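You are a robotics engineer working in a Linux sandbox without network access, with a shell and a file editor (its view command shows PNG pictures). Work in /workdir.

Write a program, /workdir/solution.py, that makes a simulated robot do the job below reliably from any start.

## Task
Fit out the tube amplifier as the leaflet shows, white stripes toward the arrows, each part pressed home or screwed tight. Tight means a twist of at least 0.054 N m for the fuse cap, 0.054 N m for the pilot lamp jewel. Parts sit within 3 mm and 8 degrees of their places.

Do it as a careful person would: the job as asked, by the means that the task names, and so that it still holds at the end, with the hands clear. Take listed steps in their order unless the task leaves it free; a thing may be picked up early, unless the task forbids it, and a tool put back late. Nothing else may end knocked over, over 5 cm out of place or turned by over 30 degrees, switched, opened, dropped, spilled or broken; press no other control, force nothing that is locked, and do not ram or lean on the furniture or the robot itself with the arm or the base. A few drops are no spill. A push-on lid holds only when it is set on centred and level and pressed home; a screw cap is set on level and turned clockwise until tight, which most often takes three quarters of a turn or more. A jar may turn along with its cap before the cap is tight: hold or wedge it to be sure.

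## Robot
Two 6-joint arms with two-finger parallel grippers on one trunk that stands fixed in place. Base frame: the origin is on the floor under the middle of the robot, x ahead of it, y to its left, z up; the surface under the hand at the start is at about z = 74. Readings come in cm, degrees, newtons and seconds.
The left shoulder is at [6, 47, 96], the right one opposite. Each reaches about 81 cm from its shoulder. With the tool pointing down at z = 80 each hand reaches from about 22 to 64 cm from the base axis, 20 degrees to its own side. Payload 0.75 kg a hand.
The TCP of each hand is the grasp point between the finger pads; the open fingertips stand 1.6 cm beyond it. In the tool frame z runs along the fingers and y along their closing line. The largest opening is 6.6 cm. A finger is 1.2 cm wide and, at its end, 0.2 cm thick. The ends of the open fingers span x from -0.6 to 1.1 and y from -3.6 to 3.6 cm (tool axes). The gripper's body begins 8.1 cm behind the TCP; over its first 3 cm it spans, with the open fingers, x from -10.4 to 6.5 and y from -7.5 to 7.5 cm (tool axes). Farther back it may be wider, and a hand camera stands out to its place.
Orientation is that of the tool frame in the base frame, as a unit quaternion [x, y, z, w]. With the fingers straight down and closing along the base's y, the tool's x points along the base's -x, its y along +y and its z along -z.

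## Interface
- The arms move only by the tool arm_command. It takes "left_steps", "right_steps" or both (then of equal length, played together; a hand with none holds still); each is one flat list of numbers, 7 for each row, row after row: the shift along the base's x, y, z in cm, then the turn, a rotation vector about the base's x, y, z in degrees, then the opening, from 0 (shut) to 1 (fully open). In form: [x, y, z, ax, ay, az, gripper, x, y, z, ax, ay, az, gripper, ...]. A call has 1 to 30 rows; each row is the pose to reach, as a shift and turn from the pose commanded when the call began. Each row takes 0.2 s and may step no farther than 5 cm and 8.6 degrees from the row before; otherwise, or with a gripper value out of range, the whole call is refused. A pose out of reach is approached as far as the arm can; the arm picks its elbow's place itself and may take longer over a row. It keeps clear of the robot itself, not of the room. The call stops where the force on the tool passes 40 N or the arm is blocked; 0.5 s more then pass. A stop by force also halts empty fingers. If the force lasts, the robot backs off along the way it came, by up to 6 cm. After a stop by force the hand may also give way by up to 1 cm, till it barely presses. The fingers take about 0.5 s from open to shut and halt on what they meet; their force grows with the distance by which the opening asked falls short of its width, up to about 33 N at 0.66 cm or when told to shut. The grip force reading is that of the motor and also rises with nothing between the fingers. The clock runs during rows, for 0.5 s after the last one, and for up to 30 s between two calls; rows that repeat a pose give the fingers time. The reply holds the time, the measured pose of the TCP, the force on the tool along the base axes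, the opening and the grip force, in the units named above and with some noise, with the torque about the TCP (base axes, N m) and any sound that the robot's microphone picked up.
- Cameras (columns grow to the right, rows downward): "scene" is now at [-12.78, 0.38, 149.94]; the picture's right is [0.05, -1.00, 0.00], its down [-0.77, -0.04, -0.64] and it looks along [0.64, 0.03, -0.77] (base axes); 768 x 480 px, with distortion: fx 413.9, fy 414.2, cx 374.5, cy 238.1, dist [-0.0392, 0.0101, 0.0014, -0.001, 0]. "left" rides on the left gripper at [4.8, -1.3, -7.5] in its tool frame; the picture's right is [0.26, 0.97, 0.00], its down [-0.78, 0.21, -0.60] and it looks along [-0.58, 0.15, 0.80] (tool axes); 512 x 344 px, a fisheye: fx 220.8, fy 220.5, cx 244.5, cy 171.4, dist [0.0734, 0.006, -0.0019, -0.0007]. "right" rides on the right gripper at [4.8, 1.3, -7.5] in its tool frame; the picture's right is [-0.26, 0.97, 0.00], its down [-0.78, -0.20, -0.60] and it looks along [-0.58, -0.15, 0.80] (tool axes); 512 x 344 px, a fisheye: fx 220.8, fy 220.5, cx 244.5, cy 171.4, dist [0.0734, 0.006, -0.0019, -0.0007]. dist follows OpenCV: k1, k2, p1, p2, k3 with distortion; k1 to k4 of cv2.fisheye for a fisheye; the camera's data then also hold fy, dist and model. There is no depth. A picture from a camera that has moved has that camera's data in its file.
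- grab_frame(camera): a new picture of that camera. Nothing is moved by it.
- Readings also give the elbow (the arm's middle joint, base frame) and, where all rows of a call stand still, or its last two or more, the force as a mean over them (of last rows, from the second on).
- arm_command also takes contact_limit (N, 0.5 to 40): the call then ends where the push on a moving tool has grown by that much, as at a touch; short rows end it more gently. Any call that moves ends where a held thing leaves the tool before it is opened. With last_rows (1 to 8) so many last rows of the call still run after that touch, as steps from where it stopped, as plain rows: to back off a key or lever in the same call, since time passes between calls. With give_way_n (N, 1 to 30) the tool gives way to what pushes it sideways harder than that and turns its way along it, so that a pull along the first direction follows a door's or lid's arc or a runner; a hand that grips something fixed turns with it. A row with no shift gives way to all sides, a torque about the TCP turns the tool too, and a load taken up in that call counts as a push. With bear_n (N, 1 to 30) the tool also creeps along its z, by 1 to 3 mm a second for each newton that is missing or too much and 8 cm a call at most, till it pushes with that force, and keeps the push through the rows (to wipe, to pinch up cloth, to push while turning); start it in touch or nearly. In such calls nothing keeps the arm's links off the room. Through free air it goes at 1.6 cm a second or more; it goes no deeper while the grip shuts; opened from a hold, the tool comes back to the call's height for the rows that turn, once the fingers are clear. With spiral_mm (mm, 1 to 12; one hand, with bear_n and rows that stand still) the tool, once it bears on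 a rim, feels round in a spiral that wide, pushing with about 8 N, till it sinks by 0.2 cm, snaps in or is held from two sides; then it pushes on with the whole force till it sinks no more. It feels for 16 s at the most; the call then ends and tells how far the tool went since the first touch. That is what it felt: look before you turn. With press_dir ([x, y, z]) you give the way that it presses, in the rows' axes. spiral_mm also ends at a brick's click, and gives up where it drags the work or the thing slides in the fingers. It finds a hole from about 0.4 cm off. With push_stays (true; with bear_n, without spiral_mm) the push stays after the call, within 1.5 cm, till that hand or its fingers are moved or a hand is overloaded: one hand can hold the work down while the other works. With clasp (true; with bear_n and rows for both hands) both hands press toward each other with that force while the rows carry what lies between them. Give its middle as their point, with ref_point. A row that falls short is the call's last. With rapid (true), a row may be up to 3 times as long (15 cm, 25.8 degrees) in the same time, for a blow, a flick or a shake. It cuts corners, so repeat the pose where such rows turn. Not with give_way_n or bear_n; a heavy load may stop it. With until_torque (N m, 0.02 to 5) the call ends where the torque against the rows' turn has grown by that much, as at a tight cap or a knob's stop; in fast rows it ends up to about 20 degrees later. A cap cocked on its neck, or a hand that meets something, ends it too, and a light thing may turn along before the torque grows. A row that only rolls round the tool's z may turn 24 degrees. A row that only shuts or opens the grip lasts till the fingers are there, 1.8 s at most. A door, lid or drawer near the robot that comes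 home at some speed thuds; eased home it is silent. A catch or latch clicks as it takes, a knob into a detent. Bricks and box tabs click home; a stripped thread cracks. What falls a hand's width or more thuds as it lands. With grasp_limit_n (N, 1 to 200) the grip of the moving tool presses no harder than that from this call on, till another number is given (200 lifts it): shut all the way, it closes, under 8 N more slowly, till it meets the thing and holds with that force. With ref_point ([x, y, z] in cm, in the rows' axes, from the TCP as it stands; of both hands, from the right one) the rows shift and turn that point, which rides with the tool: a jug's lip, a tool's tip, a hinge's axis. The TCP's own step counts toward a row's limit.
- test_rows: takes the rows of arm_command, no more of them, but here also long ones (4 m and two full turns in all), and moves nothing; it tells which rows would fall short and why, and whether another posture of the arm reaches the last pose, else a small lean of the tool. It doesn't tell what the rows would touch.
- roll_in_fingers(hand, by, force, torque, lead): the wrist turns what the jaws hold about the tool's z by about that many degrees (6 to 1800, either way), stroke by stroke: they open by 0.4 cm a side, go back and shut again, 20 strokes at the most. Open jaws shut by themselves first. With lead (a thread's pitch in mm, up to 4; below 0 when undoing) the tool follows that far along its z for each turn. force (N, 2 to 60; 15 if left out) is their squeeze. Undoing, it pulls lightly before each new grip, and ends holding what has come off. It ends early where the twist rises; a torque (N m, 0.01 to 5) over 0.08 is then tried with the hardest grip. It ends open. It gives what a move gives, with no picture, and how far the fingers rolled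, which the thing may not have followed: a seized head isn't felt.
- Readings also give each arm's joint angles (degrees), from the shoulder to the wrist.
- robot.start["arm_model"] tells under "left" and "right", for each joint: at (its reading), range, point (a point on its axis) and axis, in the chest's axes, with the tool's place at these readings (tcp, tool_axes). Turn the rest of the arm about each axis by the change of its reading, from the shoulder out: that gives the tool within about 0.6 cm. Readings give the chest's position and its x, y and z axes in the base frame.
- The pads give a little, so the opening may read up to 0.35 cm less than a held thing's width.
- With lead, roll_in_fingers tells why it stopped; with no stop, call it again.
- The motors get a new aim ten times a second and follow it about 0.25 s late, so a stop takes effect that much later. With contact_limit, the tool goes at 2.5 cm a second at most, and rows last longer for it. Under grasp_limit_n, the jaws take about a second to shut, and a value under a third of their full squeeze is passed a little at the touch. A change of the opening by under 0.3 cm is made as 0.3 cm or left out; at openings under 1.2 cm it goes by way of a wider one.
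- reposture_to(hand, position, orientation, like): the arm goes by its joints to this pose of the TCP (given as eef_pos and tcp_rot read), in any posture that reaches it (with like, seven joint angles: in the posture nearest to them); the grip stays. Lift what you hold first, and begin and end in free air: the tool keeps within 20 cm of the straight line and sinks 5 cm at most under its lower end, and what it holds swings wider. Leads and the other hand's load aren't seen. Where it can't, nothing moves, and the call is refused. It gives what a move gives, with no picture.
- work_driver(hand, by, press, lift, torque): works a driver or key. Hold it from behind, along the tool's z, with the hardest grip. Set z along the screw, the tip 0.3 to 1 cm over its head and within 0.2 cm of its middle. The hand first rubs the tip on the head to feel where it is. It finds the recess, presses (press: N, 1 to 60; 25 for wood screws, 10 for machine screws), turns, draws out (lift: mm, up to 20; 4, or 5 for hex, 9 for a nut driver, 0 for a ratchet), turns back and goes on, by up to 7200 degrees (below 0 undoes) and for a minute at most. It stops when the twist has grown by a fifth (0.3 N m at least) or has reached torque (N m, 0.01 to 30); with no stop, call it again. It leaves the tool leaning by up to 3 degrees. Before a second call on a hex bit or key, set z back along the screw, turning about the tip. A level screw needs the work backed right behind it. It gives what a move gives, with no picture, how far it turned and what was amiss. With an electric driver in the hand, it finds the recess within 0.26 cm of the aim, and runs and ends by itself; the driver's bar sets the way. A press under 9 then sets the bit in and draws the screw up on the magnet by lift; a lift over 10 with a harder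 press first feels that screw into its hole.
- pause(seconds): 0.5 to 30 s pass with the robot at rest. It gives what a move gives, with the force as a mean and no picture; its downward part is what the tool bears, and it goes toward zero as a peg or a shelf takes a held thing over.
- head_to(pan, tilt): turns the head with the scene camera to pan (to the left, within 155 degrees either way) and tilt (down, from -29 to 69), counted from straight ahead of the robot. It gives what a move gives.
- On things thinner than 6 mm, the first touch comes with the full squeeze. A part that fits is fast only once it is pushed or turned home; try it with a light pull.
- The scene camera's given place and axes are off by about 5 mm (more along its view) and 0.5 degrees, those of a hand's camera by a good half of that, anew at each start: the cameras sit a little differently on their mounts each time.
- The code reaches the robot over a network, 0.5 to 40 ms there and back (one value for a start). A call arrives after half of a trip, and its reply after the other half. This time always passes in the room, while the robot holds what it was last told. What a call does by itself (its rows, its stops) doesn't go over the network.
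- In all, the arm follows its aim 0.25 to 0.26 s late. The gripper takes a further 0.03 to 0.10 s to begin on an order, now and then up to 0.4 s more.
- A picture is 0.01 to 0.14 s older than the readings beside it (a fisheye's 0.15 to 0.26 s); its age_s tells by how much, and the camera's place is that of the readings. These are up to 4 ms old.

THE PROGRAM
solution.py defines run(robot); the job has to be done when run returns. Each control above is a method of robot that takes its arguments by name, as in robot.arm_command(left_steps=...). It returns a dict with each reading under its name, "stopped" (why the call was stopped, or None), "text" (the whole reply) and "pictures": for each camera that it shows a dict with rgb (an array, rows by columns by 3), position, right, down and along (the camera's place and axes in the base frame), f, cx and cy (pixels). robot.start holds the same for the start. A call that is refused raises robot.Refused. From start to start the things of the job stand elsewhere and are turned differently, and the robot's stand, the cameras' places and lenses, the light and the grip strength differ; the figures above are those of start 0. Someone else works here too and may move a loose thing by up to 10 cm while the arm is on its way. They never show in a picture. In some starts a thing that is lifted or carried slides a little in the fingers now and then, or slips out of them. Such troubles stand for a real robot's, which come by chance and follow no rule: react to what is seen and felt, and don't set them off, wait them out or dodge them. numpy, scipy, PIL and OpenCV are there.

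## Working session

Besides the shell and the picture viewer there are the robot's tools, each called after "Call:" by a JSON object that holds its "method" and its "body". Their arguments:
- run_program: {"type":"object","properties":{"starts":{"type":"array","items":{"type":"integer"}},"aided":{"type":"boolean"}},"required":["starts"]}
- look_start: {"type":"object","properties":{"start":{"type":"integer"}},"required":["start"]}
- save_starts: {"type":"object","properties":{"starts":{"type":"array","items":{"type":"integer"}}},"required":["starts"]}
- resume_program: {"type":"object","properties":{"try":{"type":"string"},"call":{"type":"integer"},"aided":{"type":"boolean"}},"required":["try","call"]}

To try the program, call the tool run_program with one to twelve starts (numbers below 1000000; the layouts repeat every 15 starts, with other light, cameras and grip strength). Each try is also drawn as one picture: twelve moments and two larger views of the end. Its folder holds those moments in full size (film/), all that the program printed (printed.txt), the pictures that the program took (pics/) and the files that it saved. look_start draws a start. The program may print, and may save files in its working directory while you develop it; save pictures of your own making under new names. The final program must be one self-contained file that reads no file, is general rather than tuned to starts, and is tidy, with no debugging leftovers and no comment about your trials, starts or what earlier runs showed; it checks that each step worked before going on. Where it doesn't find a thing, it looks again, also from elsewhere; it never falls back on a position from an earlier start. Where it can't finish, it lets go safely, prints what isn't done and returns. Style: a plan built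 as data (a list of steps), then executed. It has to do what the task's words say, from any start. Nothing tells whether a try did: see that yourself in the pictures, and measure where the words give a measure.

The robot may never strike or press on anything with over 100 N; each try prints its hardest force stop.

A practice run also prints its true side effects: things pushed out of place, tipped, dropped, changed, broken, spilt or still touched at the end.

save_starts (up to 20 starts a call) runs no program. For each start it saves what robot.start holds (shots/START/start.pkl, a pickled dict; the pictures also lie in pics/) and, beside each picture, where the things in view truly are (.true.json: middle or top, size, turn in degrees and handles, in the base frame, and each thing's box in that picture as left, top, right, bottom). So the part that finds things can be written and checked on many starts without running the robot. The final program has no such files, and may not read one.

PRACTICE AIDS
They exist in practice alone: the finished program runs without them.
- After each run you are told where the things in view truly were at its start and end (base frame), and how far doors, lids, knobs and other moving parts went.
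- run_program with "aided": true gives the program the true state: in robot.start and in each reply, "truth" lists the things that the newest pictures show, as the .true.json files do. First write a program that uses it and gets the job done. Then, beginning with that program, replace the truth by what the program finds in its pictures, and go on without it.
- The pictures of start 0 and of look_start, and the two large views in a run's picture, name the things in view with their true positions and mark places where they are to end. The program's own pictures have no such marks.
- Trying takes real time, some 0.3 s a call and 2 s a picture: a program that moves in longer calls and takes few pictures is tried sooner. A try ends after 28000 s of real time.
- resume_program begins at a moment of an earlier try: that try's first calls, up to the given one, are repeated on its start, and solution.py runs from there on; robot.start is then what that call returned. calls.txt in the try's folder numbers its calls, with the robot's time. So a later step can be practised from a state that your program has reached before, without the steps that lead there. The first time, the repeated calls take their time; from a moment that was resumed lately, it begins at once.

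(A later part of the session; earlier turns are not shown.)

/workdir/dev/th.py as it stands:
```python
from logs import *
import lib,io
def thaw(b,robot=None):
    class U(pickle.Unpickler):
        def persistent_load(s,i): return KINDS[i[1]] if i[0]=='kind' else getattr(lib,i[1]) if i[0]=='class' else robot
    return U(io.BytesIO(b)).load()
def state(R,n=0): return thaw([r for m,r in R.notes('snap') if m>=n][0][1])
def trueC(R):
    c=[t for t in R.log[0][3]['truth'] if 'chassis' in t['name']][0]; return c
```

```bash
cd /workdir; cat src/50_bench.py src/60_planning.py
```

```text
# ---------------------------------------------------------------- what stands where

GROUND = (np.array([18.0, -60.0]), (62, 120), 0.3)  # the corner, size and step of the grid that is searched
FIXTURES = ([(place, 1.7) for place in OCTALS] + [(place, 1.3) for place in NOVALS] + [(place, 0.3) for place in SHAFTS]
            + [(FUSE_HOLDER, 0.65), ((*FUSE_HOLDER[:2], 1.0), 1.1), (LAMP, 0.62)])
TRANSFORMERS = ((0, 8.4, 0), (17.5, 3.0), PLATE_Z + 6.7)


@dataclass(eq=False)
class Part:
    """A part. odds holds the log-odds of its stripe lying at each degree round it, counted from its frame's -y."""
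    kind: Kind
    frame: np.ndarray
    rack: int = None  # the number of the rack that it comes from
    fitted: bool = False
    odds: np.ndarray = field(default_factory=lambda: np.zeros(360))
    viewed: list = field(default_factory=list)  # the headings along which its stripe has been looked for

    @property
    def place(self):
        return self.frame[:3, 3]

    @property
    def certainty(self):
        """By what log-odds the stripe faces -y rather than any other way."""
        return self.odds[0] - self.odds[12:-12].max()

    def posts(self):
        heights = np.linspace(self.kind.height - 0.05, 0, 16)
        radii = np.maximum.accumulate(self.kind.radius_at(heights - heights[-2] / 2))
        return [(*apply(self.frame, [0, 0, z])[:2], radius, self.place[2] + z)
                for z, radius, above in zip(heights, radii, np.r_[-1, radii]) if radius > above + 0.02]

    def sight_stripe(self, frame, picture, others):
        """Add what a picture shows of the stripe; tells the turn that the part's frame has to follow."""
        odds = maximum_filter1d(stripe_signs(self.kind, frame, picture, others) @ STRIPE_WEIGHTS, 5, mode="wrap")
        self.odds = self.odds + gaussian_filter(np.maximum(odds, -3), 1.5, mode="wrap")
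        near = np.argmax(self.odds + 0.01 * gaussian_filter(self.odds, 25, mode="wrap")) + np.arange(-9, 10)
        best = round(np.average(near, weights=np.exp(self.odds[near % 360] / 3)))
        self.odds = np.roll(self.odds, -best)
        return pose(turn=rot_z(rad(best)))

    def worth_of_view(self, heading):
        """How much a look along a heading promises to tell about the stripe."""
        aside = wrap(yaw_of(self.frame) + rad(np.arange(90, 450)) - heading)
        chance = np.exp((self.odds - self.odds.max()) / 3) @ np.exp(-(aside / rad(35)) ** 2)
        novelty = np.prod(1 - np.exp(-(wrap(np.array(self.viewed) - heading) / rad(14)) ** 2))
        return chance * novelty * (1 - 0.1 * abs(heading))

    def doubt_stripe(self):
        self.odds, self.viewed = 0.1 * self.odds, []


class Bench:
    """What is known of the chassis, the racks and the parts."""

    def __init__(self):
        self.chassis, self.racks, self.parts, self.bounds = None, {}, [], None
        self.unplaced = set(range(len(RACKS)))  # the racks that have to be looked for
        self.decoys = []  # the kinds and places of parts that a close look did not bear out

    def others(self, part):
        return [other for other in self.parts if other is not part]

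    def waiting(self, kind):
        return [part for part in self.parts if part.kind is kind and not part.fitted]

    def room(self, without=None, arm=None):
        posts = [(*apply(self.chassis, place)[:2], radius, PLATE_Z + place[2]) for place, radius in FIXTURES]
        posts += [post for part in self.others(without) for post in part.posts()]
        blocks = [(self.chassis, CHASSIS_HALF, PLATE_Z - FLOOR_SLACK),
                  (self.chassis @ pose(TRANSFORMERS[0]), *TRANSFORMERS[1:])]
        blocks += [(frame, half, RACK_Z - FLOOR_SLACK) for frame, half in self.racks.values()]
        return Room(posts, blocks, self.bounds, arm)

    def taken(self, places):
        """Which level places lie under the chassis or a rack."""
        racks = [rack for number, rack in self.racks.items() if number not in self.unplaced]
        return np.any([np.all(abs((places - frame[:2, 3]) @ frame[:2, :2]) < half, axis=-1)
                       for frame, half in [(self.chassis, CHASSIS_HALF), *racks]], axis=0)

    def doubt(self, part):
        """Note that a part is not where it was thought to be."""
        self.decoys.append((part.kind, part.place))
        if part.rack is not None:
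            self.unplaced.add(part.rack)

    def find_rack(self, picture, number):
        """Find a rack by the pattern of the parts that are still in it, and place these."""
        (half, members), (corner, size, step) = RACKS[number], GROUND
        former = [part for part in self.parts if part.rack == number and not part.fitted]
        if former:
            members = [(part.kind, apply(inverse(self.racks[number][0]), part.place)[:2]) for part in former]
        places = corner + step * np.indices(np.round(np.array(size) / step).astype(int)).transpose(1, 2, 0)
        maps = {kind: np.clip(probe_map(picture, kind.probe, kind.stand, *GROUND), 0, 1.1) for kind in dict(members)}
        free = ~self.taken(places)
        if former:
            free &= norm(places - self.racks[number][0][:2, 3], axis=-1) < 24
        for _ in range(4):
            frame, _ = best_placing([(maps[kind] * free, place) for kind, place in members], corner, step,
                                    rad(np.arange(0, 360, 3)))
            parts = [Part(kind, pose(apply(frame, [*place, kind.stand])), number) for kind, place in members]
            fits = []
            for part in parts:
                part.frame, fit, _ = fit_part(part.kind, part.frame, [picture], level_freedom(0.3),
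                                              [other for other in parts if other is not part], RACK_Z)
                fits.append(fit / part.kind.clarity)
            if np.mean(fits) > 0.75:
                self.racks[number] = frame, half
                self.unplaced.remove(number)
                self.parts = [part for part in self.parts if part not in former] + parts
                return
            free &= norm(places - frame[:2, 3], axis=-1) > 10

    def find_loose(self, picture, kind):
        """Add the parts of a kind that stand on the table and are not known yet."""
        corner, _, step = GROUND
        missing, found = LOOSE_PARTS[kind] - sum(part.kind is kind for part in self.parts), []
        for place, strength in peaks(probe_map(picture, kind.probe, kind.stand, *GROUND), corner, step, 0.25):
            known = self.taken(place) or any(norm(place - part.place[:2]) < 1.5 for part in self.parts)
            misled = sum(other is kind and norm(place - decoy[:2]) < 1.5 for other, decoy in self.decoys)
            if missing and len(found) < 8 and not known and misled < 2:
                frame, fit, _ = fit_part(kind, pose([*place, kind.stand]), [picture], level_freedom(0.25), self.parts)
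                found.append((strength * fit ** 2, fit, frame))
        for _, fit, frame in sorted(found, key=lambda entry: -entry[0])[:missing]:
            if fit > 0.85 * kind.clarity:
                self.parts.append(Part(kind, frame))

    def search(self, picture):
        """Add what a picture shows of the things that are missing; tells whether all are known now."""
        for number in sorted(self.unplaced):
            self.find_rack(picture, number)
        for kind in LOOSE_PARTS:
            self.find_loose(picture, kind)
        self.mark_bounds()
        return not self.unplaced and sum(part.rack is None for part in self.parts) == sum(LOOSE_PARTS.values())

    def mark_bounds(self):
        corners = [apply(frame, [x * half[0], y * half[1], 0]) for x in (-1, 1) for y in (-1, 1)
                   for frame, half in [(self.chassis, CHASSIS_HALF), *self.racks.values()]]
        places = np.array(corners + [part.place for part in self.parts])[:, :2]
        self.bounds = places.min(axis=0), places.max(axis=0)

    def locate(self, part, pictures, spread, least=0.36):
        """Improve the place of a standing part from close pictures; False if they don't show it there."""
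        floor = RACK_Z if part.kind.stand > TABLE_Z else 0.0
        frame, fit, _ = fit_part(part.kind, part.frame, pictures, level_freedom(spread), self.others(part), floor)
        if fit < least:
            return False
        part.frame = frame
        return True

    def chassis_in(self, picture):
        """Where a hand's picture shows the chassis; where it is known to be, if too little of it is in sight."""
        fix = fix_on_chassis(picture, inverse(self.chassis) @ picture.pose, 0.12, rad(0.25), others=self.parts)
        return self.chassis if fix is None else picture.pose @ inverse(fix.camera)


# ---------------------------------------------------------------- choosing grips and ways

LEANS, HEADINGS = rad(np.arange(-12, 67, 6)), rad(np.arange(-180, 180, 6))
HEADING_STEP = HEADINGS[1] - HEADINGS[0]
TWIST_COST = 3.0
STROKE_COST = 40.0  # of screwing with strokes of one heading step


@dataclass
class Grip:
    """How a hand takes an upright part: at which height over its foot, with what lean and heading."""
    kind: Kind
    height: float
    lean: float
    heading: float

    @property
    def pad(self):
        """The point of the tool that lies on the part's axis."""
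        return np.array([0.08 if self.kind.fastening == "screw" else 0.3, 0.0, 1.0])

    @property
    def width(self):
        return 2 * self.kind.radius_at(self.height)

    @property
    def opening(self):
        return self.width + (0.8 if self.kind.fastening == "screw" else 1.2)

    @property
    def clear(self):
        """How far the hand has to rise to be clear of the part."""
        return self.kind.height - self.height + 2.2

    def tool(self, foot, turn=0.0):
        return tool_pose(foot + self.height * UP, self.heading + turn, self.lean) @ pose(-self.pad)


def awkwardness(arm, room, tool, opening, rise):
    """How badly a tool pose, entered from rise above, suits the arm and the room; infinite where it won't do."""
    joints = arm.joints_for(tool)
    if joints is None:
        return np.inf
    elbow, roll, pitch, spin = np.degrees(joints[2:])
    if elbow < 35 or pitch < 15 or abs(roll) > 110 or abs(spin) > 155 or arm.joints_for(raised(tool, rise)) is None:
        return np.inf
    gap = room.clearance(tool, opening)
    if gap < 0:
        return np.inf
    return (max(0, 3 - elbow / 20) ** 2 + max(0, 2.6 - pitch / 15) ** 2 + (roll / 70) ** 2
            + max(0, 1.6 - 2.5 * gap) ** 2 + (room.trespass(apply(tool, HAND_BODY)) / 1.5) ** 2)


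def grip_at(kind, index):
    height, lean, heading = index
    return Grip(kind, kind.grips[height], LEANS[lean], HEADINGS[heading % len(HEADINGS)])


def grip_costs(arm, room, kind, foot):
    """The awkwardness of all grips of a part that stands on foot, by height, lean and heading."""
    costs = np.zeros((len(kind.grips), len(LEANS), len(HEADINGS)))
    for index in np.ndindex(costs.shape):
        grip = grip_at(kind, index)
        rise = max(grip.clear, kind.rim - kind.home + 3)
        costs[index] = (awkwardness(arm, room, grip.tool(foot), grip.opening, rise)
                        + ((grip.lean - kind.lean) / rad(40)) ** 2)
    return costs


def cheapest(costs):
    index = np.unravel_index(np.argmin(costs), costs.shape)
    return costs[index], index


def swept(costs, steps):
    """The worst cost on the way from each heading to the one so many steps on."""
    return np.max([np.roll(costs, -step, axis=2) for step in range(min(0, steps), max(0, steps) + 1)], axis=0)


def with_strokes(costs):
    """The costs of grips for screwing: the longer a stroke can be made clockwise from there, the better."""
    return np.min([swept(costs, -steps) + STROKE_COST / steps for steps in range(2, 21)], axis=0)


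def stroke_end(arm, room, grip, foot, way):
    """How far a grip can be turned one way about a part that stands on foot."""
    turn = 0.0
    while abs(turn) < rad(80) and awkwardness(arm, room, grip.tool(foot, turn + way * rad(3)), grip.opening, 0) < 7:
        turn += way * rad(3)
    return turn


@dataclass
class Move:
    """Taking a part with a grip and turning it by an angle: on the way to its seat, or only where it stands."""
    cost: float
    part: Part
    grip: Grip
    turn: float
    in_place: bool = False


def plan_move(part, at_part, at_seat, seat):
    """The best next move for a part, from the costs of the grips where it stands and at its seat."""
    kind, count = part.kind, len(HEADINGS)
    if not kind.stripe:
        cost, index = cheapest(at_part + at_seat.min(axis=2, keepdims=True))
        return Move(cost, part, grip_at(kind, index), HEADINGS[np.argmin(at_seat[index[:2]])] - HEADINGS[index[2]])
    turn = wrap(yaw_of(seat) - yaw_of(part.frame))
    needed = round(turn / HEADING_STEP)
    direct = [cheapest(at_part + np.roll(at_seat, -steps, axis=2)) for steps in range(count)]
    moves = [Move(direct[needed % count][0], part, grip_at(kind, direct[needed % count][1]), turn)]
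    further = np.arange(-count // 2, count // 2)
    for steps in [*range(-24, -1), *range(2, 25)]:
        cost, index = cheapest(swept(at_part, steps))
        rest = min(direct[(needed - steps - more) % count][0] + (2 * TWIST_COST + abs(more) if more else 0)
                   for more in further)
        moves.append(Move(TWIST_COST + 0.5 * cost + rest, part, grip_at(kind, index), steps * HEADING_STEP, True))
    return min(moves, key=lambda move: move.cost)


def plumb_line(arm, tool, level):
    """The joints along a tool pose's plumb line, from there up to a level or as far as the arm gets."""
    line = []
    for rise in np.arange(0, max(level - tool[2, 3], 0) + 1.99, 2):
        joints = arm.joints_for(raised(tool, rise))
        if joints is None:
            break
        line.append(joints)
    return line


def crossing(arm, start, end, tuck):
    """Joints from start to end, with the arm tucked in on the way, and how far the hand has come at each."""
    shares = np.linspace(0, 1, 13)
    path = start + np.outer(shares, end - start) + tuck * np.outer(np.sin(np.pi * shares), [0, -1, 1.3, 0, -0.3, 0])
    corners = np.array([apply(arm.tool_at(joints), [(-6, 0, -9), (0, 5, 1), (0, -5, 1)]) for joints in path])
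    gone = np.r_[0, np.cumsum(norm(np.diff(corners, axis=0), axis=2).max(axis=1) + 1e-6)]
    marks = np.linspace(0, gone[-1], 1 + 3 * (1 + int(gone[-1] / 3.5)))
    return np.array([np.interp(marks, gone, angles) for angles in path.T]).T, marks


def find_way(arm, room, goal, points):
    """Joints that bring points of the tool clear of the room to a pose: up, across and down."""
    start, best = arm.tool, (-np.inf, None)
    for tuck, rise in itertools.product(rad([0, 12, 24]), range(0, 31, 2)):
        level = max(start[2, 3], goal[2, 3]) + rise
        up, down = plumb_line(arm, start, level) or [arm.joints], plumb_line(arm, goal, level)[::-1]
        if not down:
            raise Trouble(f"the {arm.side} arm can't reach there")
        across, gone = crossing(arm, up[-1], down[0], tuck)
        spare = np.inf
        for joints, gap in zip(across, np.minimum(2.6, 0.8 + 0.45 * np.minimum(gone, gone[-1] - gone))):
            placed = apply(arm.tool_at(joints), points)
            spare = min(spare, room.gaps(placed).min() - gap, 1.5 - room.trespass(placed) if gap > 2 else np.inf)
            if spare < best[0]:
                break
        way = up[1:] + up[-1:] + list(across[3:-1:3]) + down[:1] + down
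        if spare >= 0:
            return way
        best = max(best, (spare, way), key=lambda entry: entry[0])
    if best[0] < -1.0:
        raise Trouble(f"there is no free way for the {arm.side} arm")
    return best[1]


def vantage(arm, room, target, heading, distances, slopes):
    """A tool pose, well clear of the room, from which the camera sees a point along a heading; None if none."""
    for distance, slope, askew in itertools.product(distances, rad(slopes), rad([12, 26])):
        tool = tool_pose([0, 0, 0], heading, rad(54) - slope + askew)
        eye = target + distance * (np.sin(slope) * UP - np.cos(slope) * rot_z(heading)[:, 0])
        tool[:3, 3] = eye - tool[:3, :3] @ arm.camera_in_tool()[:3, 3]
        if (room.gaps(np.linspace(target, eye, 20)[2:]).min() > 0.2
                and awkwardness(arm, room, raised(tool, -1), FULL_OPENING, 6) < 8
                and all(room.clearance(raised(tool, rise), FULL_OPENING) > 0.7 for rise in (-1, 5, 10, 15))):
            return tool
    return None
```

```bash
cd /workdir; cat dev/trace.py dev/go_on.py dev/sum.py; cat dev/t52.py; cat dev/t34.py; ls runs | tail -20
```

```text
# ---- development tracing (never part of the final program)
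import pickle as _pk, base64 as _b64, copy as _copy
KINDS=(POWER,RECTIFIER,CAPACITOR,PREAMP,FUSE,FUSE_CAP,SHIELD,JEWEL,KNOB)
def kind_named(n): return [k for k in KINDS if k.name==n][0]
TN={POWER:'power',RECTIFIER:'rectif',CAPACITOR:'capac',PREAMP:'preamp',SHIELD:'shield',KNOB:'knob',FUSE:'fuse',FUSE_CAP:'fuse cap',JEWEL:'jewel'}
class _P(_pk.Pickler):
    def persistent_id(s,o):
        if isinstance(o,Kind): return ('kind',o.name)
        if isinstance(o,type) and o.__name__ in('Fitter','Bench','Part','Arm','Load','Grip','Move','Picture'): return ('class',o.__name__)
        if type(o).__name__=='_Rec': return ('robot',0)
def freeze(o):
    import io; f=io.BytesIO(); _P(f,2).dump(o); return f.getvalue()
def thaw(b,robot=None):
    import io; u=_pk.Unpickler(io.BytesIO(b))
    class U(_pk.Unpickler):
        def persistent_load(s,i): return kind_named(i[1]) if i[0]=='kind' else globals()[i[1]] if i[0]=='class' else robot
    return U(io.BytesIO(b)).load()
F=None
def snap(tag):
    for a in F.arms: a.reply={**a.reply,'pictures':{},'truth':None}
    F.robot.note('snap',(tag,freeze(F)))
import builtins as _bi
_TF=open('trace.txt','w')
def quiet(*a): _bi.print(*a,file=_TF); _TF.flush()
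def print(*a,**k): _bi.print(*a,**k); quiet(*a)
def say(*a): quiet('[%d]'%F.robot.n,*a)
def truth_local(kind,near):
    """true foot place in the chassis frame, yaw, tilt"""
    T=F.robot.truth or []; c=[t for t in T if 'chassis' in t['name']]
    if c: F.true_c=pose([*c[0]['centre'][:2],PLATE_Z],rot_z(rad(c[0]['yaw'])))
    if not hasattr(F,'true_c'): return ''
    w=apply(F.true_c,near); ts=[t for t in T if TN[kind] in t['name'] and norm(np.array(t['centre'][:2])-w[:2])<3]
    if not ts: return ''
    t=ts[0]; l=apply(inverse(F.true_c),[*t['centre'][:2],t['foot_top_z'][0]])
    return 'TRUE d %s yaw %.0f tilt %s'%(l-near,np.degrees(wrap(rad(t['yaw'])-yaw_of(F.true_c))),t['tilt'])
def _wrap(cls,name,before=None,after=None):
    old=getattr(cls,name) if cls else globals()[name]
    def new(*a,**k):
        if before: before(*a,**k)
        r=old(*a,**k)
        if after: after(r,*a,**k)
        return r
    new.__name__=name
    if cls: setattr(cls,name,new)
    else: globals()[name]=new
FITS=[]; FIXES=[]
def _init(r,s,robot):
    global F; F=s
def loc(frame,C=None):
    L=inverse(F.bench.chassis if C is None else C)@frame
    return '%s yaw %.1f tilt %s'%(L[:3,3],np.degrees(yaw_of(L)),np.degrees(L[:2,2]).round(1))
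def _fit(s,kind,spot): say('=====',kind.name,spot[:2]); snap(('fit',kind.name,spot))
def _choose(r,s,kind,seat):
    a,m=r; g=m.grip; say('choose',a.side,m.part.place,'cost %.1f h %.1f lean %.0f head %.0f turn %.0f'%(m.cost,g.height,*np.degrees([g.lean,g.heading,m.turn])),'sure %.1f views %d'%(m.part.certainty,len(m.part.viewed)) if kind.stripe else '','TWIST'*m.in_place)
def _locate(r,s,part,pictures,spread,*a):
    if spread==0.3: return
    L=inverse(s.chassis)@part.frame; say(' locate',len(pictures),r,'%.2f'%FITS[-1][1],part.place[:2],truth_local(part.kind,L[:3,3]))
    F.robot.note('locate',(part.kind.name,part.frame,r,FITS[-1][1]))
def _stripe(r,s,frame,p,others):
    if s in [l.part for l in F.loads.values()]: say('  stripe %.0f turn %.0f sure %.1f'%(np.degrees(wrap(yaw_of(frame@r)-yaw_of(F.bench.chassis))),np.degrees(yaw_of(r)),s.certainty))
    F.robot.note('stripe',(s.kind.name,frame,r,[(o.kind.name,o.frame) for o in others]))
def _view(r,s,arm,**kw):
    l=s.loads[arm]; W=arm.tool@l.held; L=inverse(r)@W; fs=FITS[s.nfits:]
    say(' view fits',' '.join('%.2f'%f[1] for f in fs),'own'*(len(fs)>2),'moved',W[:3,3]-apply(arm.tool,s.first[:3,3]),'marks',FIXES[-1] and FIXES[-1].marks,'at',loc(W,r),truth_local(l.part.kind,L[:3,3]))
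    F.robot.note('view',(l.part.kind.name,W,arm.tool@l.taken,r,FITS[-2][:2],FITS[-1][:2]))
def _lower(r,a,tool,point,*x,**k): say(' lower h %.2f off'%r,(apply(a.tool,point)-apply(tool,point))[:2],'rot',np.degrees(difference(a.tool,tool)[3:]).round(1),'F',a.reply[a.side+'_wrist_force'])
def _press(r,a,point,*x,**k): say(' pressed',loc(a.tool@F.loads[a].held),a.sounds)
def _check(r,s,arm,part):
    W,S,sc=FITS[-1][0],GUESS[-1],FITS[-1][1]
    say(' END fit %.2f'%sc,W[:3,3]-S[:3,3],'tilt %.1f'%np.degrees(norm(W[:2,2])),'marks',FIXES[-1] and FIXES[-1].marks,truth_local(part.kind,apply(inverse(s.bench.chassis),part.place)))
    F.robot.note('check',(part.kind.name,W,S,sc))
def _took(r,s,arm,part,grip):
    s.first=s.loads[arm].held; say(' took opening %.2f of %.2f'%(arm.opening,grip.width),'pad off',apply(arm.tool,grip.pad)-part.place-grip.height*UP)
TW=[]
def _line(r,a,*tools,**k):
    if k.get('push')==3:
        l=F.loads[a]; TW.append((a.twist,a.opening,apply(a.tool,l.grip.pad)-apply(tools[-1],l.grip.pad),r))
def _relax(a):
    if TW:
        say('  stroke head %.0f twist %.3f'%(np.degrees(wrap(yaw_of(a.tool)+np.pi)),np.mean([t[0] for t in TW])),[int(t[0]*1000) for t in TW],'open',TW[-1][1],'pad off',TW[-1][2],'' if all(t[3] for t in TW) else 'STOP'); TW.clear()
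_wrap(Arm,'relax',_relax)
GUESS=[]; PICS=[None]
_wrap(Fitter,'__init__',None,_init); _wrap(Fitter,'fit',_fit); _wrap(Fitter,'choose',None,_choose); _wrap(Bench,'locate',None,_locate)
_wrap(None,'fit_part',lambda k,g,p,*a,**kw:(GUESS.append(g),PICS.__setitem__(0,p)),lambda r,*a,**k:FITS.append(r)); _wrap(None,'fix_on_chassis',None,lambda r,*a,**k:FIXES.append(r)); _wrap(Part,'sight_stripe',None,_stripe)
_wrap(Fitter,'view_load',lambda s,*a,**k:setattr(s,'nfits',len(FITS)),_view); _wrap(Arm,'lower',None,_lower); _wrap(Arm,'press',None,_press); _wrap(Fitter,'is_seated',None,_check)
_wrap(Fitter,'take',None,_took); _wrap(Arm,'line_to',None,_line); _wrap(Fitter,'recover',lambda s:snap(('recover',)))
_wrap(Fitter,'put_back',lambda s,a:say('put back'))
_wrap(Fitter,'survey',None,lambda r,s:say('survey',len(s.bench.parts),s.bench.chassis[:2,3],[(p.kind.name[:6],p.place[:2].round(1).tolist()) for p in s.bench.parts if p.kind in LOOSE_PARTS and not p.fitted]))
_wrap(Arm,'look',None,lambda r,a:(setattr(r,'n',F.robot.n),F.robot.note('look',(a.side,r.pose,r.hands))))
def resumed(robot):
    global F; F=thaw(_b64.b64decode(min(STATES,key=lambda e:norm(np.array(e[0])-np.r_[robot.start['left_eef_pos'],robot.start['right_eef_pos']]))[1]),robot)
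    for a in F.arms: a.take(robot.start)
    return F
def rest_of_plan(f): return [[(k,s) for k,s in st if not any(p.fitted and p.kind is k and norm(apply(inverse(f.bench.chassis),p.place)[:2]-s[:2])<1 for p in f.bench.parts)] for st in PLAN]

_execute=execute
def execute(fitter,plan):
    return [f for st in plan for f in _execute(fitter,[st])]
import sys,glob,re
for d in sorted(glob.glob('/workdir/runs/%s*'%sys.argv[1])):
    out=[];cur=None
    for l in open(d+'/trace.txt'):
        l=l.rstrip(); m=re.match(r'\[(\d+)\] ===== (\S+)( cap)?',l)
        if m: cur={'k':m[2][:3]+('C' if m[3] else ''),'n':m[1],'x':'','hop':-2,'press':0,'st':0}; out.append(cur); continue
        if cur is None:
            if not l.startswith('['): print('   !',l[:150])
            continue
        if ' view ' in l: cur['hop']+=1; cur['x']+='w'*('own' in l)
        elif ' pressed' in l: cur['press']+=1
        elif ' stroke ' in l: cur['st']+=1
        elif 'TWIST' in l: cur['x']+='T'
        elif 'put back' in l: cur['x']+='B'
        elif ' END' in l:
            m=re.search(r'yaw (-?\d+) tilt (\d+)',l)
            if m and cur['k'] in('pow','rec','cap','pre') and abs(int(m[1]))>3: cur['x']+=' yaw'+m[1]
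            if float(re.search(r'END fit (\S+)',l)[1])<0.36: cur['x']+=' end'+re.search(r'END fit (\S+)',l)[1]
            if m and int(m[2])>3: cur['x']+=' tilt'+m[2]
        elif re.match(r'\s+\[\d+\]',l):
            m=re.search(r'stopped[^:]*: ([^;(]*)|heard: ([^|]*)',l)
            if m and m[0]!='heard: snap' and 'snap' not in m[0]: cur['x']+=' <%s %s>'%(l.split()[0],(m[1] or m[2])[:28])
        elif not l.startswith('['): cur['x']+=' !'+l[:90]
    print(d.split('/')[-1],' '.join('%s@%s%s%s%s%s;'%(c['k'],c['n'],' h%d'%c['hop'] if c['hop']>0 else '',' p%d'%c['press'] if c['press']>1 else '',' s%d'%c['st'] if c['st'] else '',c['x']) for c in out if c['hop']>0 or c['press']>1 or c['st'] or c['x']))
# clearance along the commanded rows of some calls
from th import *
R=Run(sys.argv[1]); side=sys.argv[2]; n0,n1=int(sys.argv[3]),int(sys.argv[4])
F=thaw([r for n,r in R.notes('snap') if n<=n1][-1][1]); a=F.arms[side=='right']; room=F.bench.room()
prev=None
for n,nm,kw,r in R.log:
    if nm in('arm_command','reposture_to') and (side+'_steps' in kw or kw.get('hand')==side) and n<=n1:
        a.take(r)
        if n>=n0:
            st=np.array(kw.get(side+'_steps',[0]*7)).reshape(-1,7); T=a.tool
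            out=[]
            if prev is not None:
                for row in st:
                    t=nudged(prev,np.r_[row[:3],rad(row[3:6])]); g=room.gaps(apply(t,hand_points(a.opening))); out.append('%.1f'%g.min())
            print(n,'tcp',T[:3,3],'lean %.0f head %.0f'%(np.degrees(np.arccos(-T[2,2])),np.degrees(np.arctan2(T[1,2],T[0,2]))),'J',np.degrees(a.joints).round(0),'o',a.opening,'gap %.1f'%room.gaps(apply(T,hand_points(a.opening))).min(),' '.join(out),r['stopped'] or '')
        prev=a.tool
from logs import *
import base64
exec(open('/workdir/dev/trace.py').read().split('F=None')[0])
R=Run(sys.argv[1]); side=sys.argv[2]; n0,n1=int(sys.argv[3]),int(sys.argv[4]); name=sys.argv[5]
F=thaw([r for n,r in R.notes('snap') if n<=n1][-1][1]); a=F.arms[side=='right']; C=F.bench.chassis
tc=[t for n,r in R.replies.items() for t in r.get('truth',[]) if 'chassis' in t['name']][0]
TC=pose([*tc['centre'][:2],PLATE_Z],rot_z(rad(tc['yaw'])))
for n,nm,kw,r in R.log:
    if nm=='arm_command' and side+'_steps' in kw and n0<=n<=n1:
        a.take(r); st=np.array(kw[side+'_steps']).reshape(-1,7)
        ts=[t for t in r.get('truth',[]) if name in t['name']]
        ts.sort(key=lambda t:norm(np.array(t['centre'])-a.tool[:3,3]))
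        s=''
        if ts:
            t=ts[0]; l=apply(inverse(TC),t['centre'])+[0,0.2,0]; w=apply(C,l)
            s='chassis %s z %s intool %s yaw %s tilt %s'%(l[:2],t['foot_top_z'],apply(inverse(a.tool),w),t['yaw'],t['tilt'])
        L=inverse(C)@a.tool
        print(n,len(st),st[-1][:3],'tcp',L[:3,3],'o %.2f'%a.opening,s,'F',np.array(r[side+'_wrist_force']).round(0),r['stopped'] or '')
031_start60
032_start66
032_start67
032_start68
032_start71
032_start72
032_start73
032_start74
032_start77
033_start67
033_start71
033_start72
034_start78
034_start79
034_start80
034_start81
034_start82
034_start83
034_start84
034_start85
```

```bash
cd /workdir/dev; python3 t52.py 034_start81 left 335 362 | cut -c1-260; grep -n "^\[3[3-6][0-9]\]" ../runs/034_start81/trace.txt | head -30; sed -n 1,60p logs.py
```

```text
335 tcp [53.16 34.01 80.11] lean 24 head 1 J [-19.  29. 105.  19.  24. -34.] o 6.59 gap 0.5 29.8 30.7 31.4 31.9 32.3 32.5 32.6 32.5 32.4 32.2 31.8 31.2 31.2 28.7 26.7 24.7 22.7 20.7 18.6 13.0 12.3 5.4 3.5 2.0 1.3 1.3 1.3 1.3 
337 tcp [54.34 35.06 79.99] lean 24 head -30 J [-12.  30. 103. -19.  25.  35.] o 6.59 gap 0.2 0.5 0.3 0.3 0.3 0.1 -0.1 -0.1 -0.1 -0.1 
339 tcp [53.75 28.48 84.57] lean 38 head 0 J [-28.  25. 108.  54.  20. -73.] o 6.59 gap 1.7 1.1 3.0 5.0 5.0 3.5 2.4 1.8 2.5 2.1 1.5 1.5 1.5 1.5 
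341 tcp [56.67 25.89 85.32] lean 18 head 75 J [ -30.   50.   52.   18.   82. -106.] o 6.59 gap 3.3 7.2 7.2 4.9 3.9 3.9 3.8 3.6 3.5 3.4 3.4 3.6 3.6 3.7 3.6 3.6 3.6 3.6 
343 tcp [56.32 26.97 80.19] lean 4 head 47 J [-24.  48.  66.   4.  65. -69.] o 6.59 gap 0.5 3.8 4.5 5.1 5.3 5.9 6.1 6.1 1.6 0.8 0.1 0.1 0.1 
345 tcp [56.4  26.59 80.27] lean 4 head 66 J [-24.  49.  63.   4.  68. -85.] o 6.59 gap 1.3 1.6 3.0 4.6 4.6 3.0 1.9 1.9 1.4 1.4 1.4 
347 tcp [50.69 25.31 79.94] lean 24 head 15 J [-34.  33.  98.  30.  36. -70.] o 6.59 gap 1.6 1.8 3.3 5.0 5.0 4.9 4.7 4.2 4.2 4.2 4.1 3.6 3.7 3.7 1.8 1.7 1.7 1.7 1.7 
349 tcp [50.76 24.01 82.08] lean 4 head 49 J [-29.  39.  78.   4.  62. -75.] o 6.59 gap 1.3 1.3 2.4 3.5 3.5 3.2 2.7 2.7 2.7 2.3 1.9 1.9 1.2 1.2 1.2 
351 tcp [52.68 26.05 81.81] lean 18 head 31 J [-31.  36.  86.  20.  50. -72.] o 6.59 gap 2.2 1.8 2.5 2.5 2.9 3.3 3.8 4.3 4.3 2.6 2.1 2.1 2.1 
353 tcp [53.14 24.67 84.4 ] lean 24 head 6 J [-31.  30.  93.  22.  39. -51.] o 3.31 gap 1.4 4.0 5.3 5.3 4.3 3.4 2.7 2.4 2.4 2.4 2.4 
355 tcp [ 22.05  50.81 104.97] lean 0 head 34 J [ 13. -37. 124.   0.  93.  14.] o 3.31 gap 30.0 2.8 4.6 6.2 7.3 8.4 9.6 23.7 25.7 27.7 29.7 29.7 29.7 31.6 32.0 32.3 32.5 32.5 32.5 32.3 32.0 31.6 30.9 30.2 29.2 28.0 28.0 28.0 28.0 
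358 tcp [51.9  27.66 82.64] lean 24 head 0 J [-28.  28. 101.  21.  31. -43.] o 6.59 gap 1.3 30.0 31.0 31.7 32.3 32.8 33.1 33.3 33.3 33.3 33.1 32.9 32.5 32.0 32.0 30.7 27.4 25.4 23.4 21.4 19.4 8.1 7.1 6.3 4.5 2.8 1.7 1.7 1.7 
360 tcp [58.04 28.27 82.02] lean 38 head -75 J [ -9.  42.  82. -47.  50.  97.] o 6.59 gap 1.2 4.2 6.7 7.5 7.5 7.5 7.4 7.3 5.0 4.8 4.8 5.2 8.3 8.5 8.7 8.9 9.2 9.5 9.5 9.1 3.4 1.8 1.0 1.0 1.0 
362 tcp [55.26 23.7  86.01] lean 4 head 77 J [ -27.   46.   57.    4.   78. -102.] o 6.59 gap 3.3 1.9 3.8 9.0 9.5 9.5 8.7 7.9 5.4 4.4 4.0 3.7 3.6 3.5 3.5 3.5 3.6 3.6 3.4 3.2 3.1 3.0 2.9 2.9 3.0 3.1 3.4 3.7 4.1 4.1 3.3 
110:[332]  END fit 0.66 [-0.01  0.    0.  ] tilt 0.5 marks 28 TRUE d [-0.01 -0.22  0.  ] yaw -20 tilt 0
111:[332] ===== preamp tube (0.0, -4.4)
112:[352] choose left [53.28 24.77 75.5 ] cost 0.3 h 3.6 lean 24 head 6 turn -29 sure 10.6 views 3 
113:[354]  locate 1 False 0.20 [53.28 24.77] TRUE d [-2.25  0.07  0.2 ] yaw 94 tilt 89
115:[357] survey 19 [50.01 -0.72] [('shield', [29.7, 22.9]), ('shield', [39.9, 28.0]), ('shield', [36.1, 21.9]), ('knob', [51.0, -34.6]), ('knob', [42.9, -24.3]), ('knob', [34.9, -24.8]), ('fuse c', [50.5, -28.7]), ('jewel', [41.3, 39.1])]
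116:[357] ===== preamp tube (0.0, -4.4)
import sys,pickle,glob,os; sys.path.insert(0,'/workdir/dev')
from lib import *; from mont import mont
np.set_printoptions(precision=2,suppress=True,linewidth=220)
def load(run):
    f=open(f'/workdir/runs/{run}/log.pkl','rb'); out=[]
    while True:
        try: out.append(pickle.load(f))
        except EOFError: return out
def picfiles(run,cam):
    return sorted(glob.glob(f'/workdir/runs/{run}/pics/*_{cam}.png'),key=lambda a:int(os.path.basename(a).split('_')[0]))
def pictures(run,log=None):
    """call number -> Picture"""
    log=log or load(run); out={}; fs={c:picfiles(run,c) for c in ('left','right','scene')}; k={c:0 for c in fs}
    if not log[0][3]['pictures']:
        for c in fs: k[c]=len(fs[c])-sum(c in r.get('pictures',{}) for n,nm,kw,r in log if not nm.startswith('note'))
    for n,name,kw,rep in log:
        if name.startswith('note'): continue
        if 'left_eef_pos' in rep: last=rep
        for c,p in rep.get('pictures',{}).items():
            if k[c]>=len(fs[c]): continue
            out[(n,c) if name=='start' else n]=(c,p,fs[c][k[c]],last); k[c]+=1
    return out
def getpic(e):
    c,p,f=e[:3]; P=Picture({**p,'rgb':cv2.imread(f)[...,::-1]}); P.cam=c; P.file=f; return P
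def readpose(rep,h): return pose(rep[h+'_eef_pos'],Rotation.from_quat(rep[h+'_tcp_rot']).as_matrix())
class FakeRobot:
    def __init__(s,start): s.start=start
def arms_of(log,n=None):
    st=[r for k,nm,kw,r in log if nm=='note:state' and (n is None or k<=n)][-1]; arms={}
    for s in st[0]:
        a=arms[s]=Arm.__new__(Arm); a.side=s; a.sign=1 if s=='left' else -1
        a.errors,a.mount,a.aim,a.way=st[0][s][:4]; a.sounds=[]; a.take(log[0][3])
    return (arms,)+tuple(st[1:])
def posed(e,arms):
    p=getpic(e); a=arms[p.cam]; a.take(e[3]); p.joints=a.joints; p.opening=a.opening; p.tool=a.tool_at(p.joints); p.pose=p.tool@a.camera_in_tool(); p.hands=[(p.tool,p.opening)]; return p
def canvas(p,s=3,gamma=0.7):
    im=np.clip(255*(p.rgb[...,::-1]/255.)**gamma,0,255).astype(np.uint8); return cv2.resize(im,None,fx=s,fy=s,interpolation=cv2.INTER_CUBIC)
def draw(im,px,s=3,col=(0,255,0),closed=False):
    cv2.polylines(im,[np.round(((np.asarray(px)+.5)*s-.5)*16).astype(np.int32)],closed,col,1,cv2.LINE_AA,4)
def ring(r,z,n=40):
    a=np.linspace(0,2*np.pi,n); return np.c_[r*np.cos(a),r*np.sin(a),z+0*a]
def truth_at(log,n):
    return [r for k,nm,kw,r in log if k<=n and not nm.startswith('note') and 'truth' in r][-1]['truth']

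def crop(im,p,pt,half,s):
    u,v=p.project(np.array(pt,float)); u=int(np.clip(u*s,0,im.shape[1]));v=int(np.clip(v*s,0,im.shape[0])); im=cv2.copyMakeBorder(im,half,half,half,half,0); return im[v:v+2*half,u:u+2*half].copy()
def overlay(p,kind,F,s=5,half=200,gamma=0.75,both=False):
    im=canvas(p,s,gamma); raw=im.copy(); pcs=apply(F,edges_of(kind,apply(inverse(F),p.pose[:3,3])))
    hid=np.zeros(len(pcs),bool)
    for t,o in p.hands: hid|=behind_fingers(p,pcs,t,o).any(axis=1)
    for c,h in zip(pcs,hid): draw(im,p.project(c[1:3]),s,(0,0,255) if h else (0,255,0))
    c=apply(F,[0,0,kind.height/2])
    return np.hstack([crop(raw,p,c,half,s),crop(im,p,c,half,s)]) if both else crop(im,p,c,half,s)

from types import SimpleNamespace as NS
KINDS={k.name:k for k in (POWER,RECTIFIER,CAPACITOR,PREAMP,FUSE,FUSE_CAP,SHIELD,JEWEL,KNOB)}
TN={POWER:'power',RECTIFIER:'rectif',CAPACITOR:'capac',PREAMP:'preamp',SHIELD:'shield',KNOB:'knob',FUSE:'fuse',FUSE_CAP:'fuse cap',JEWEL:'jewel'}
class Run:
    def __init__(s,run):
        s.name=run=run if '_' in run else [os.path.basename(r) for r in glob.glob('/workdir/runs/*_start'+run)][-1]
```

```bash
cd /workdir; grep -n -A40 "===== .*jewel" runs/034_start79/trace.txt | cut -c1-230 | head -70
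```

```text
241:[786] ===== jewel (-15.0, -9.0)
242-[786] choose left [39.78 40.34 74.  ] cost 3.1 h 0.8 lean 12 head 132 turn -114  
243-[789]  locate 1 True 0.85 [39.7  40.53] 
244-[792]  locate 1 True 0.61 [39.67 40.54] 
245-[792]  locate 2 True 0.69 [39.69 40.54] 
246-[796]  lower h -0.02 off [0.14 0.04] rot [-0.1 -0.2 -0.2] F [-3.7, 0.5, 4.7]
247-[798]  took opening 2.07 of 2.20 pad off [ 0.06 -0.07 -0.03]
248-[804]  view fits 0.68 0.78 0.72 0.73 own moved [ 0.05 -0.03 -0.02] marks None at [-14.89  -9.13   4.15] yaw -24.4 tilt [-0.2  0. ] 
249-[808]  view fits 0.73 0.79 0.74 0.77 own moved [ 0.05 -0.03 -0.01] marks None at [-14.88  -9.11   3.26] yaw -24.4 tilt [-0.6 -0. ] 
250-[818]  lower h 0.03 off [0.04 0.04] rot [1.6 0.2 0.2] F [-2.9, 4.0, 5.4]
251-[823]   stroke head -63 twist -0.041 [-26, -35, -79, -22] open 2.11 pad off [-0.03  0.1   0.05] 
252-[836]   stroke head -62 twist 0.066 [116, 148, 57, 90, 29, 16, 27, 41] open 1.99 pad off [-0.04  0.12 -0.16] 
253-[848]   stroke head -63 twist 0.017 [117, 60, 70, -37, -9, -40, -43] open 2.09 pad off [-0.04  0.11 -0.03] 
254-[861]   stroke head -63 twist -0.016 [55, 79, 18, -13, -94, -31, -59, -85] open 2.07 pad off [-0.04  0.11 -0.11] 
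255-[874]   stroke head -63 twist 0.011 [53, 114, 8, -36, 14, -49, -29] open 2.11 pad off [-0.05  0.12 -0.07] 
256-[887]   stroke head -62 twist 0.033 [47, 73, 0, 21, 30, 51, -27, 66] open 2.09 pad off [-0.12  0.22 -0.14] 
257-   [898] stops so far: 1, the hardest at 58 N | stopped in row 5 (left hand): the force on the tool passed its limit at 58 N (the readings are from after the stop); the commanded pose is now the measured one
258-   [899] stops so far: 2, the hardest at 58 N | stopped in row 4 (left hand): the force on the tool passed its limit at 51 N (the readings are from after the stop); the commanded pose is now the measured one
259-[899]   stroke head -51 twist 0.134 [136, 125, 26, 220, 354, 53, 18] open 0.0 pad off [-1.21  1.17 -0.11] STOP
260-   [911] stops so far: 3, the hardest at 58 N | stopped in row 5 (left hand): the force on the tool passed its limit at 57 N (the readings are from after the stop); the commanded pose is now the measured one
261-   [912] stops so far: 4, the hardest at 58 N | stopped in row 4 (left hand): the force on the tool passed its limit at 47 N (the readings are from after the stop); the commanded pose is now the measured one
262-[912]   stroke head -56 twist 0.178 [201, 174, 120, 162, 355, 343, 6, 56] open 0.27 pad off [-0.91  1.48 -0.4 ] STOP
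263-   [923] stops so far: 5, the hardest at 66 N | stopped in row 5 (left hand): the force on the tool passed its limit at 66 N (the readings are from after the stop); the commanded pose is now the measured one
264-   [924] stops so far: 6, the hardest at 66 N | stopped in row 5 (left hand): the force on the tool passed its limit at 49 N (the readings are from after the stop); the commanded pose is now the measured one
265-[924]   stroke head -52 twist 0.130 [138, 59, 21, 234, 319, 101, 31] open 0.0 pad off [-1.19  1.15 -0.18] STOP
266-[928]  END fit 0.89 [-0.    0.01  0.07] tilt 0.2 marks None 
267-[928] ===== knob (2.5, -8.8)
268-[930] choose right [ 29.43 -13.74  74.  ] cost 0.0 h 1.4 lean 18 head -96 turn 132  
269-[933]  locate 1 False 0.04 [ 29.43 -13.74] 
270-fit: the knob is not where it was
271-[937] survey 19 [49.97 -3.05] [('knob', [41.0, -33.6]), ('knob', [38.9, -25.8]), ('knob', [30.1, -6.9])]
272-[937] ===== knob (2.5, -8.8)
273-[937] choose right [30.07 -6.94 74.  ] cost 0.0 h 1.4 lean 18 head -96 turn 132  
274-[940]  locate 1 True 0.82 [30.07 -6.92] TRUE d [ 0.06 -0.12  0.  ] yaw 20 tilt 0
275-[943]  locate 1 True 0.73 [30.05 -6.91] TRUE d [ 0.07 -0.1   0.  ] yaw 20 tilt 0
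276-[943]  locate 2 True 0.76 [30.06 -6.92] TRUE d [ 0.07 -0.11  0.  ] yaw 20 tilt 0
277-[946]  lower h -0.14 off [-0.03 -0.16] rot [-0.8  0.5 -0.1] F [0.6, 0.4, 3.0]
278-[950]  took opening 2.17 of 2.26 pad off [-0.07 -0.15  0.12]
279-[954]  view fits 0.61 0.61  moved [0.02 0.03 0.01] marks 26 at [ 2.26 -8.58  4.03] yaw -138.9 tilt [0.2 0.4] TRUE d [-0.01 -0.16 -0.03] yaw 151 tilt 0
280-[957]  view fits 0.64 0.64  moved [0.02 0.02 0.02] marks 22 at [ 2.52 -8.8   2.63] yaw -138.9 tilt [-0.   0.2] TRUE d [ 0.02 -0.15 -0.03] yaw 151 tilt 0
281-[966]  lower h 0.11 off [-0.    0.06] rot [-0.4  0.5 -0.1] F [-3.6, -5.7, 5.3]
```

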